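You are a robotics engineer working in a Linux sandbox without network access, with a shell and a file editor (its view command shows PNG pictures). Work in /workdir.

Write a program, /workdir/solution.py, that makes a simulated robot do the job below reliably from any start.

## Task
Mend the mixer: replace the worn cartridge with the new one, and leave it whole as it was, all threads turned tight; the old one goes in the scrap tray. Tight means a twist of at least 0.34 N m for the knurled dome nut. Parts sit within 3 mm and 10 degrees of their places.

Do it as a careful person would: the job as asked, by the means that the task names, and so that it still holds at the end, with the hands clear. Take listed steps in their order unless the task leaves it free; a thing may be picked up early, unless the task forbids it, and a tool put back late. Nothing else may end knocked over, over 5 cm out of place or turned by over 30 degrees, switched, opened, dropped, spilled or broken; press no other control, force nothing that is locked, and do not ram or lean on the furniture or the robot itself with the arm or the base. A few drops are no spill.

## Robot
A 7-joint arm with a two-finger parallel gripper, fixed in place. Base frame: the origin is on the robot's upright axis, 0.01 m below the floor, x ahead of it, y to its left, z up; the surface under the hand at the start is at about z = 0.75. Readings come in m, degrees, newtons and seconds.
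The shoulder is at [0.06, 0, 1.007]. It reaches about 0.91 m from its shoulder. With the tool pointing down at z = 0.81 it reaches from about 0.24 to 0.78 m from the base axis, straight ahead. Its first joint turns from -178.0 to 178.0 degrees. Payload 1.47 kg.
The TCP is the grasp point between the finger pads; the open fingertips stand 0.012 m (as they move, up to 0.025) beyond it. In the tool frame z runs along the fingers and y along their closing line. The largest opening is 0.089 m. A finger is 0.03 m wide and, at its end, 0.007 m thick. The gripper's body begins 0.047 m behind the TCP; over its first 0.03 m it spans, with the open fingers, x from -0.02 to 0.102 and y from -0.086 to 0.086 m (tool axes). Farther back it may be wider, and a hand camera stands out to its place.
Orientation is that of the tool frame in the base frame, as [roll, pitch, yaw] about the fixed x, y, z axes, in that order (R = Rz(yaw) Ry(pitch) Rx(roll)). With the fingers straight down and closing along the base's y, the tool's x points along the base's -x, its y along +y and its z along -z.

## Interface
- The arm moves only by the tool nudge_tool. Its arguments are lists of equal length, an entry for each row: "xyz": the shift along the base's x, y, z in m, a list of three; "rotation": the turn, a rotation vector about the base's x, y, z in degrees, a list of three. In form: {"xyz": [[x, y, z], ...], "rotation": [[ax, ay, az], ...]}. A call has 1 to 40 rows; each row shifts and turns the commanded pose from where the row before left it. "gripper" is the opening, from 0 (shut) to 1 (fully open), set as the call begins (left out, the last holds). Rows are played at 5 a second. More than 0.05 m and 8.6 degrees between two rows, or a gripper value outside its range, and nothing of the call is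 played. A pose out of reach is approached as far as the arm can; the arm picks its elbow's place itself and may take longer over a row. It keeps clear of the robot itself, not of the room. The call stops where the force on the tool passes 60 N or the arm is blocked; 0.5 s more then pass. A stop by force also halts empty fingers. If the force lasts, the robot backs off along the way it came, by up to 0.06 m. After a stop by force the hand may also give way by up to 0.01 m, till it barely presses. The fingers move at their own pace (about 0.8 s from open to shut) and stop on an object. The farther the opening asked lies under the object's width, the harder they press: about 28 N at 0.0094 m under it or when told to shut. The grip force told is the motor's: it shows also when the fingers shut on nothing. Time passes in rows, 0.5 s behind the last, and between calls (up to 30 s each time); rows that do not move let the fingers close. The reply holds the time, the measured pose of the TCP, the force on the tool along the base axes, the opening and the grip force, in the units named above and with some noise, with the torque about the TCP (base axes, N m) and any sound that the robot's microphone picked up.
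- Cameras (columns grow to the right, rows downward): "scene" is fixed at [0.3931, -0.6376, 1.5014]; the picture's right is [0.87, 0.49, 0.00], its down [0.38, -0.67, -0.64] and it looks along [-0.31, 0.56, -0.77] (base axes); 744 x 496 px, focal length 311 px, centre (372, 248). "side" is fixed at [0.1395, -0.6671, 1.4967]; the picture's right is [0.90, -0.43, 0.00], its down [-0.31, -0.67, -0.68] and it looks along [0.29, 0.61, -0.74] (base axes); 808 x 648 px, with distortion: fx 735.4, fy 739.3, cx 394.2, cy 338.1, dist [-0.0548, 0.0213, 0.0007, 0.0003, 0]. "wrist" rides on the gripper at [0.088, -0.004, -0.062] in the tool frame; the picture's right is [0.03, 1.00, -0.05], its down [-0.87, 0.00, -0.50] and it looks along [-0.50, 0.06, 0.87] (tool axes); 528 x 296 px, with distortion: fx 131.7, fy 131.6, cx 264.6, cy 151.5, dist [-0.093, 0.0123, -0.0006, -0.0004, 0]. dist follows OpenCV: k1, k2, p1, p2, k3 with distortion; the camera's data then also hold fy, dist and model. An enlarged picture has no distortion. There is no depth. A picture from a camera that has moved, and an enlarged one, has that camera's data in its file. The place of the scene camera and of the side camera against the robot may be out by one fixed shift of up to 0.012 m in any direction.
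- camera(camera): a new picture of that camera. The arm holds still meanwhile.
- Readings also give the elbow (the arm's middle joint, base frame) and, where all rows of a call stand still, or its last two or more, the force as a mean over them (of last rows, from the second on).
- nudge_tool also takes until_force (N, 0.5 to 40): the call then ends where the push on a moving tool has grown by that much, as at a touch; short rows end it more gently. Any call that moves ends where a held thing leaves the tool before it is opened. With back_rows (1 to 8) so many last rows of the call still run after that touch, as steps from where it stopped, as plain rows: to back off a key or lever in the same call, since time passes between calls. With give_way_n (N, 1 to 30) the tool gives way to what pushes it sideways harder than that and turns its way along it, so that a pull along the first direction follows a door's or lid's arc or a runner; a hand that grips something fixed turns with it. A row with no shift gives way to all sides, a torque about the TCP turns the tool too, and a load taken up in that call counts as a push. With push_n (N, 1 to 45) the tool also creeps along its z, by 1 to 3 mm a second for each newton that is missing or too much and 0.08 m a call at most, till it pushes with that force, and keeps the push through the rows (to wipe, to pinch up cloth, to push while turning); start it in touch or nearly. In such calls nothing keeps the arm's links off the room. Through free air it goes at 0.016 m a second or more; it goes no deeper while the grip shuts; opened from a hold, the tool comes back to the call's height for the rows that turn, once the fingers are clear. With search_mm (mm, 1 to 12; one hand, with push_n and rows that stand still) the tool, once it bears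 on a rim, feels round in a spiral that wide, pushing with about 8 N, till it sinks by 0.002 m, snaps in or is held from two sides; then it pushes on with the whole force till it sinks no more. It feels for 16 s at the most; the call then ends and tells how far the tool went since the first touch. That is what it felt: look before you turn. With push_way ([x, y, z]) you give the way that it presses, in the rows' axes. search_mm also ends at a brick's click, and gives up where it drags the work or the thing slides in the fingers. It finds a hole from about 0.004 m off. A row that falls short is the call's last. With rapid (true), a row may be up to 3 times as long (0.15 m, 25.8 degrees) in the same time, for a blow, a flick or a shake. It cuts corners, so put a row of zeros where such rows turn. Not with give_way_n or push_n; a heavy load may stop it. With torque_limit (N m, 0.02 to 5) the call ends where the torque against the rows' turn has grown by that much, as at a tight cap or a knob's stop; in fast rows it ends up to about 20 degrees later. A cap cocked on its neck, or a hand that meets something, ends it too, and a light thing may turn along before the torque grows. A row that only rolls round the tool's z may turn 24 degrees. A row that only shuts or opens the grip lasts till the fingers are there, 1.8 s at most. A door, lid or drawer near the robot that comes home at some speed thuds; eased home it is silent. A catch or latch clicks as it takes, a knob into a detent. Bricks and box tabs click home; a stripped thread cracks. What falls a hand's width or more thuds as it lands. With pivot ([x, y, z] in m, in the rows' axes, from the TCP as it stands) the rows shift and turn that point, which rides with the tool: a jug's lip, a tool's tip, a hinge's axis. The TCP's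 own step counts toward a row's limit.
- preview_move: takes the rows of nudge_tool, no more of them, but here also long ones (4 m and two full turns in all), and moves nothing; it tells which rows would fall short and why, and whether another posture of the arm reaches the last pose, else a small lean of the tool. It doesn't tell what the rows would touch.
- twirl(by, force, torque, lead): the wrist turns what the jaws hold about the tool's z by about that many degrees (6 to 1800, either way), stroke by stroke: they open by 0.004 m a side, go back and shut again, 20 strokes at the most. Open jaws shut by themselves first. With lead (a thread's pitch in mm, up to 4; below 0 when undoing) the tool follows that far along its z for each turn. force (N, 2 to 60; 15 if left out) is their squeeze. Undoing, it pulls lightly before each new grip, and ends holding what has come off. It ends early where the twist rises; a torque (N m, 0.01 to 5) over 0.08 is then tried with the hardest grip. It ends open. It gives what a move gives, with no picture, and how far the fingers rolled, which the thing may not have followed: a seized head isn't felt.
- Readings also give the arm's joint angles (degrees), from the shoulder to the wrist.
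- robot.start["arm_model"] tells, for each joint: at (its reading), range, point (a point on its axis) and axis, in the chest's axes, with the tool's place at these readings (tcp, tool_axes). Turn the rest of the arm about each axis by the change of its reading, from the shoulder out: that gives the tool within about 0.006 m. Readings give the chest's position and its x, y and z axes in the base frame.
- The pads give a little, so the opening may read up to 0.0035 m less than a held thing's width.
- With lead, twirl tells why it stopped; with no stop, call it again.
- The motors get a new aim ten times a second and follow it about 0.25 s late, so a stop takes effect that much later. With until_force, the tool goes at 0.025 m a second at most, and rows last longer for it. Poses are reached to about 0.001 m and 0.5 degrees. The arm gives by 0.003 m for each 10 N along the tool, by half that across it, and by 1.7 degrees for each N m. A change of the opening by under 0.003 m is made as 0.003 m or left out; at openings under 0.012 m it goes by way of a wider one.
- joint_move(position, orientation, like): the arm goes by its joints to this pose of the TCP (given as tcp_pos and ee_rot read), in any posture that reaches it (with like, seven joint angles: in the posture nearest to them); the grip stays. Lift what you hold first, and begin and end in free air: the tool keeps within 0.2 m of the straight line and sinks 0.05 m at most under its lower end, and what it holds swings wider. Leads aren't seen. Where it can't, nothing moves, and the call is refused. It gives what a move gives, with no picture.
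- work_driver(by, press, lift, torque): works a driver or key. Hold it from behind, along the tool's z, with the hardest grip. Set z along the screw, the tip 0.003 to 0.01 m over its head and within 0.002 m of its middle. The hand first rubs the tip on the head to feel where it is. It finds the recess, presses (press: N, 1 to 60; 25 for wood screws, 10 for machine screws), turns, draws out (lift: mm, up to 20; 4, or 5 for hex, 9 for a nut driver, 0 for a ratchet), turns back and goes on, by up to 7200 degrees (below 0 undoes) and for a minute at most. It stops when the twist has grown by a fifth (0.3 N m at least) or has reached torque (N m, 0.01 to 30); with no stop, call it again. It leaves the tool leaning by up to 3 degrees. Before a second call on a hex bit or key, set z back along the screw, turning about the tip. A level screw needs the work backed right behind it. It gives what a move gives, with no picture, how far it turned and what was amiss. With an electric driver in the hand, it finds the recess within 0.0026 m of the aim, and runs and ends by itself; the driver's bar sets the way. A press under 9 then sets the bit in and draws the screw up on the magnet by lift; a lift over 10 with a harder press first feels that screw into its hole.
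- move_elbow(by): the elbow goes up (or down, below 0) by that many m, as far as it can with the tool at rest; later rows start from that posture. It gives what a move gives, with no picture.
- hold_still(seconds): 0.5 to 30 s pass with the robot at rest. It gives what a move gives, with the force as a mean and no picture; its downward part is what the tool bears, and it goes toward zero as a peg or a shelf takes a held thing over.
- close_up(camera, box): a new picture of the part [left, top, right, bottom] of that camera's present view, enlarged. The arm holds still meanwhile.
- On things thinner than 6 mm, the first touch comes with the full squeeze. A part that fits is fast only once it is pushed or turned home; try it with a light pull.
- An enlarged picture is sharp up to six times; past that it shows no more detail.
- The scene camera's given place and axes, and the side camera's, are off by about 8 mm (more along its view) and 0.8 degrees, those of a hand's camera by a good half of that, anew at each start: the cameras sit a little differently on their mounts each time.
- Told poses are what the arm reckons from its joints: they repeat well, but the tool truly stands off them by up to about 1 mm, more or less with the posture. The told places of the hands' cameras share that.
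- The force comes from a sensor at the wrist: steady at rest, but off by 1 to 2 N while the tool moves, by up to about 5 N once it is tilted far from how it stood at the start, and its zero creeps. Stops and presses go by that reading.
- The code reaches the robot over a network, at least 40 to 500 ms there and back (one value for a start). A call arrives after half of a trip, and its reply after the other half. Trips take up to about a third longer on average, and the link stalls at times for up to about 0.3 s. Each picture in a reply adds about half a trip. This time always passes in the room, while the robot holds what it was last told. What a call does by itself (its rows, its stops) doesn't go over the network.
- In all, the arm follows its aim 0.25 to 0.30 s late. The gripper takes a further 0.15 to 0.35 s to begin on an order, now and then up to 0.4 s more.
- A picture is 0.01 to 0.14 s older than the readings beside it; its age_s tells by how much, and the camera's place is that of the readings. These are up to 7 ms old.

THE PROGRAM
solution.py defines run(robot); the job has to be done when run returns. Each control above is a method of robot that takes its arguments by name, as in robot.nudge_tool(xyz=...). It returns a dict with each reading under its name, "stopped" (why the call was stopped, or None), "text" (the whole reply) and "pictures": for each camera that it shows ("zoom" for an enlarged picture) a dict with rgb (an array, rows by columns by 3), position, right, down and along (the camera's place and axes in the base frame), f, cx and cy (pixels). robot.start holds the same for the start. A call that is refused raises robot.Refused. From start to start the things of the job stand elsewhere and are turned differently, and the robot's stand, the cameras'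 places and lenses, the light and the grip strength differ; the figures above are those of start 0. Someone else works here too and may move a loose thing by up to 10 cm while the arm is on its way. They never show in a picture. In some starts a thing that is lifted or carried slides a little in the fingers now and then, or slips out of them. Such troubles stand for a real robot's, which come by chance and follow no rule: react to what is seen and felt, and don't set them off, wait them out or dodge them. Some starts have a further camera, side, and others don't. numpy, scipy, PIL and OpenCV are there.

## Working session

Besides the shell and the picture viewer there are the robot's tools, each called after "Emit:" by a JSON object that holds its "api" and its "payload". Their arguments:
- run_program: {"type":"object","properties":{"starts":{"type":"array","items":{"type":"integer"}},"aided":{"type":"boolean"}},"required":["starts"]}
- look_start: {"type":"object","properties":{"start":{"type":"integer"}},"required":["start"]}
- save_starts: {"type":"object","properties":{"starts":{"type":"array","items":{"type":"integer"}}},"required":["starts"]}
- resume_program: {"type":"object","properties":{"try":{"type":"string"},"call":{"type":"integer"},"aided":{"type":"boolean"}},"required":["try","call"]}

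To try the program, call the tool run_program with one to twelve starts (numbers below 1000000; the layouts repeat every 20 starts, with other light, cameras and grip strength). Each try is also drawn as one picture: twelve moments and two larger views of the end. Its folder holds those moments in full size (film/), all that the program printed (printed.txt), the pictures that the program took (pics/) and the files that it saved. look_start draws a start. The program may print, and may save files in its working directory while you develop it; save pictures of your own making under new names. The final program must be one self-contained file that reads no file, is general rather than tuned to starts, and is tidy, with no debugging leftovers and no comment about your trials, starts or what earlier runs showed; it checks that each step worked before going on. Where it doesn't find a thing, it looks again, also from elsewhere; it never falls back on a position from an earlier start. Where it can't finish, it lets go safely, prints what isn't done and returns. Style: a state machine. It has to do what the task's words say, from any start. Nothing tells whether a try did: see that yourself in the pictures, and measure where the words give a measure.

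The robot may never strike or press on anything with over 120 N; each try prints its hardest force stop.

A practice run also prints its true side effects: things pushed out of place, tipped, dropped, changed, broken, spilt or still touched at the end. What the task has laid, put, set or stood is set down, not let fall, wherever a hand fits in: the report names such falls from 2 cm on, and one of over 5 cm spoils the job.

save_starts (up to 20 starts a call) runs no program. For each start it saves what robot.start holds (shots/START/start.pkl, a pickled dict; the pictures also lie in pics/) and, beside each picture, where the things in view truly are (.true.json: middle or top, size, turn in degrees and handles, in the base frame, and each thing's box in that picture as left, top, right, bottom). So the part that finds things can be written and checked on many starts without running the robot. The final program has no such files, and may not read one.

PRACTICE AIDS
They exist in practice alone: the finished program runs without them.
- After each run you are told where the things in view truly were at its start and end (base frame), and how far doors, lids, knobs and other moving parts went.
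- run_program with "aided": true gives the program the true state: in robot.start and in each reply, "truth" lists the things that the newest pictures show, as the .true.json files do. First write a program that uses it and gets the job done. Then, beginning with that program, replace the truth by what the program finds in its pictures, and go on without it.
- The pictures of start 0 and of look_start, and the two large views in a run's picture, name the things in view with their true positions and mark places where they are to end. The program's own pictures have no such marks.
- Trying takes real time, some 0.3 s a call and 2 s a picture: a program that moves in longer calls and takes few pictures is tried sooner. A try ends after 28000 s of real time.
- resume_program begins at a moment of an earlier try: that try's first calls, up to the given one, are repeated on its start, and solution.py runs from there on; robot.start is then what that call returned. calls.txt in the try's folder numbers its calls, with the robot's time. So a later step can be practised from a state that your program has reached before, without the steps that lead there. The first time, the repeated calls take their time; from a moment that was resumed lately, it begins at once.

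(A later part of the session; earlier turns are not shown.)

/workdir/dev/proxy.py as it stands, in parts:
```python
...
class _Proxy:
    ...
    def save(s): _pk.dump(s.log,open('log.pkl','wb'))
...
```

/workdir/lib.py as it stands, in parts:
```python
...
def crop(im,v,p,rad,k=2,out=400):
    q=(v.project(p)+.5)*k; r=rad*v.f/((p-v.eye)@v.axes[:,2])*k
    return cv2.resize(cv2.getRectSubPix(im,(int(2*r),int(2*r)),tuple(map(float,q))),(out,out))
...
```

```bash
cd /workdir; python3 - <<'E'
from PIL import Image, ImageDraw
import glob,os
W,H=400,225
im=Image.new('RGB',(4*W,5*H))
for i,s in enumerate(range(2000,2010)):
    d=f'runs/041_start{s}'
    z=max(glob.glob(d+'/pics/*_zoom.png'),key=lambda f:int(os.path.basename(f).split('_')[0]))
    a=Image.open(z).convert('RGB'); a.thumbnail((W-4,H-4))
    b=Image.open(d+'/film.png').convert('RGB').crop((640,620,1280,980)); b.thumbnail((W-4,H-4))
    x,y=(i%2)*2*W,(i//2)*H
    im.paste(a,(x,y)); im.paste(b,(x+W,y)); ImageDraw.Draw(im).text((x+3,y+3),str(s),fill='blue')
im.save('m041.png')
E
cmp solution.py runs/041_start2009/solution.py && cmp solution.py runs/036_start2010/solution.py && echo "solution.py = the tried file"; python3 -m pyflakes solution.py; grep -nE "truth|open\(|pickle|imwrite|\.save|sleep" solution.py; grep -n "#" solution.py
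```

```text
solution.py = the tried file
34:# Ways to hold the mixer down by its nut while that is turned hard: the fingertips' height and the push.
37:# The hand's turn and its offset from the lever's cap for each picture that measures the mixer.
48:# What the reckoning may raise on a picture that has nothing usable in it.
696:    seat: float = 0.0     # height of its foot over the table when it is home
697:    tips: float = 0.0     # how far down the fingertips come when it stands
698:    width: float = 0.0    # its width there
699:    waist: float = 0.0    # where it is gripped when it has fallen over
700:    girth: float = 0.0    # its width there
701:    turns: tuple = ()     # headings of the hand, from its own, in which it can be gripped
702:    rests: tuple = ()     # axes with which it can lie
715:    righting: np.ndarray = None   # axes of a hand that faces out and lays the part down again
1161:        # state: (its step, the state that follows it, the state that follows a setback)
python3.13: No module named pyflakes
```

View /workdir/m041.png

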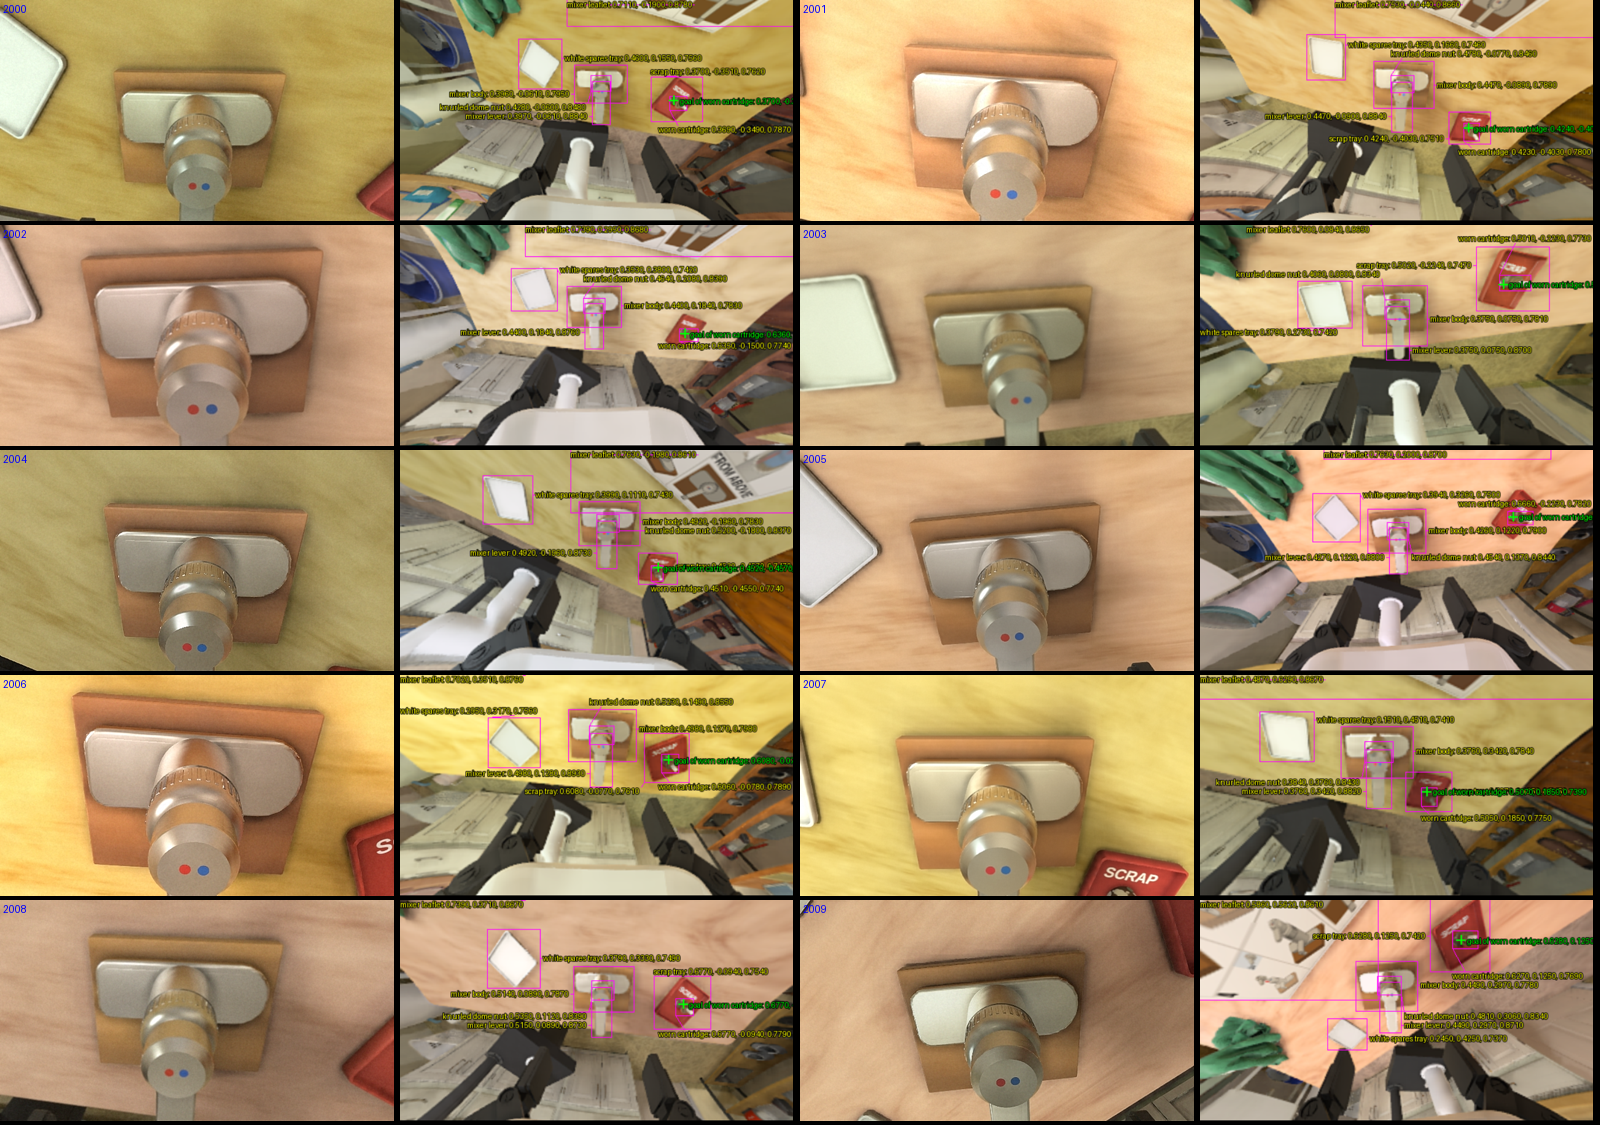

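```bash
cd /workdir && cmp solution.py runs/041_start2009/solution.py && echo "solution.py = the tried file" && python3 - <<'E'
import ast, builtins, symtable, solution
src=open('solution.py').read(); tree=ast.parse(src)
def walk(t):
    yield t
    for c in t.get_children(): yield from walk(c)
tabs=list(walk(symtable.symtable(src,'solution.py','exec')))
print('undefined:',{s.get_name() for t in tabs for s in t.get_symbols() if s.is_global() and s.is_referenced() and not hasattr(solution,s.get_name()) and not hasattr(builtins,s.get_name())})
used={n.id for n in ast.walk(tree) if isinstance(n,ast.Name) and isinstance(n.ctx,ast.Load)}|{n.attr for n in ast.walk(tree) if isinstance(n,ast.Attribute) and isinstance(n.ctx,ast.Load)}
print('unused globals:',[s.get_name() for s in tabs[0].get_symbols() if s.get_name() not in used and s.get_name()!='run'])
print('unused methods:',[n.name for n in ast.walk(tree) if isinstance(n,ast.FunctionDef) and n.name not in used and not n.name.startswith('__')])
E
```

```text
solution.py = the tried file
undefined: set()
unused globals: []
unused methods: []
```

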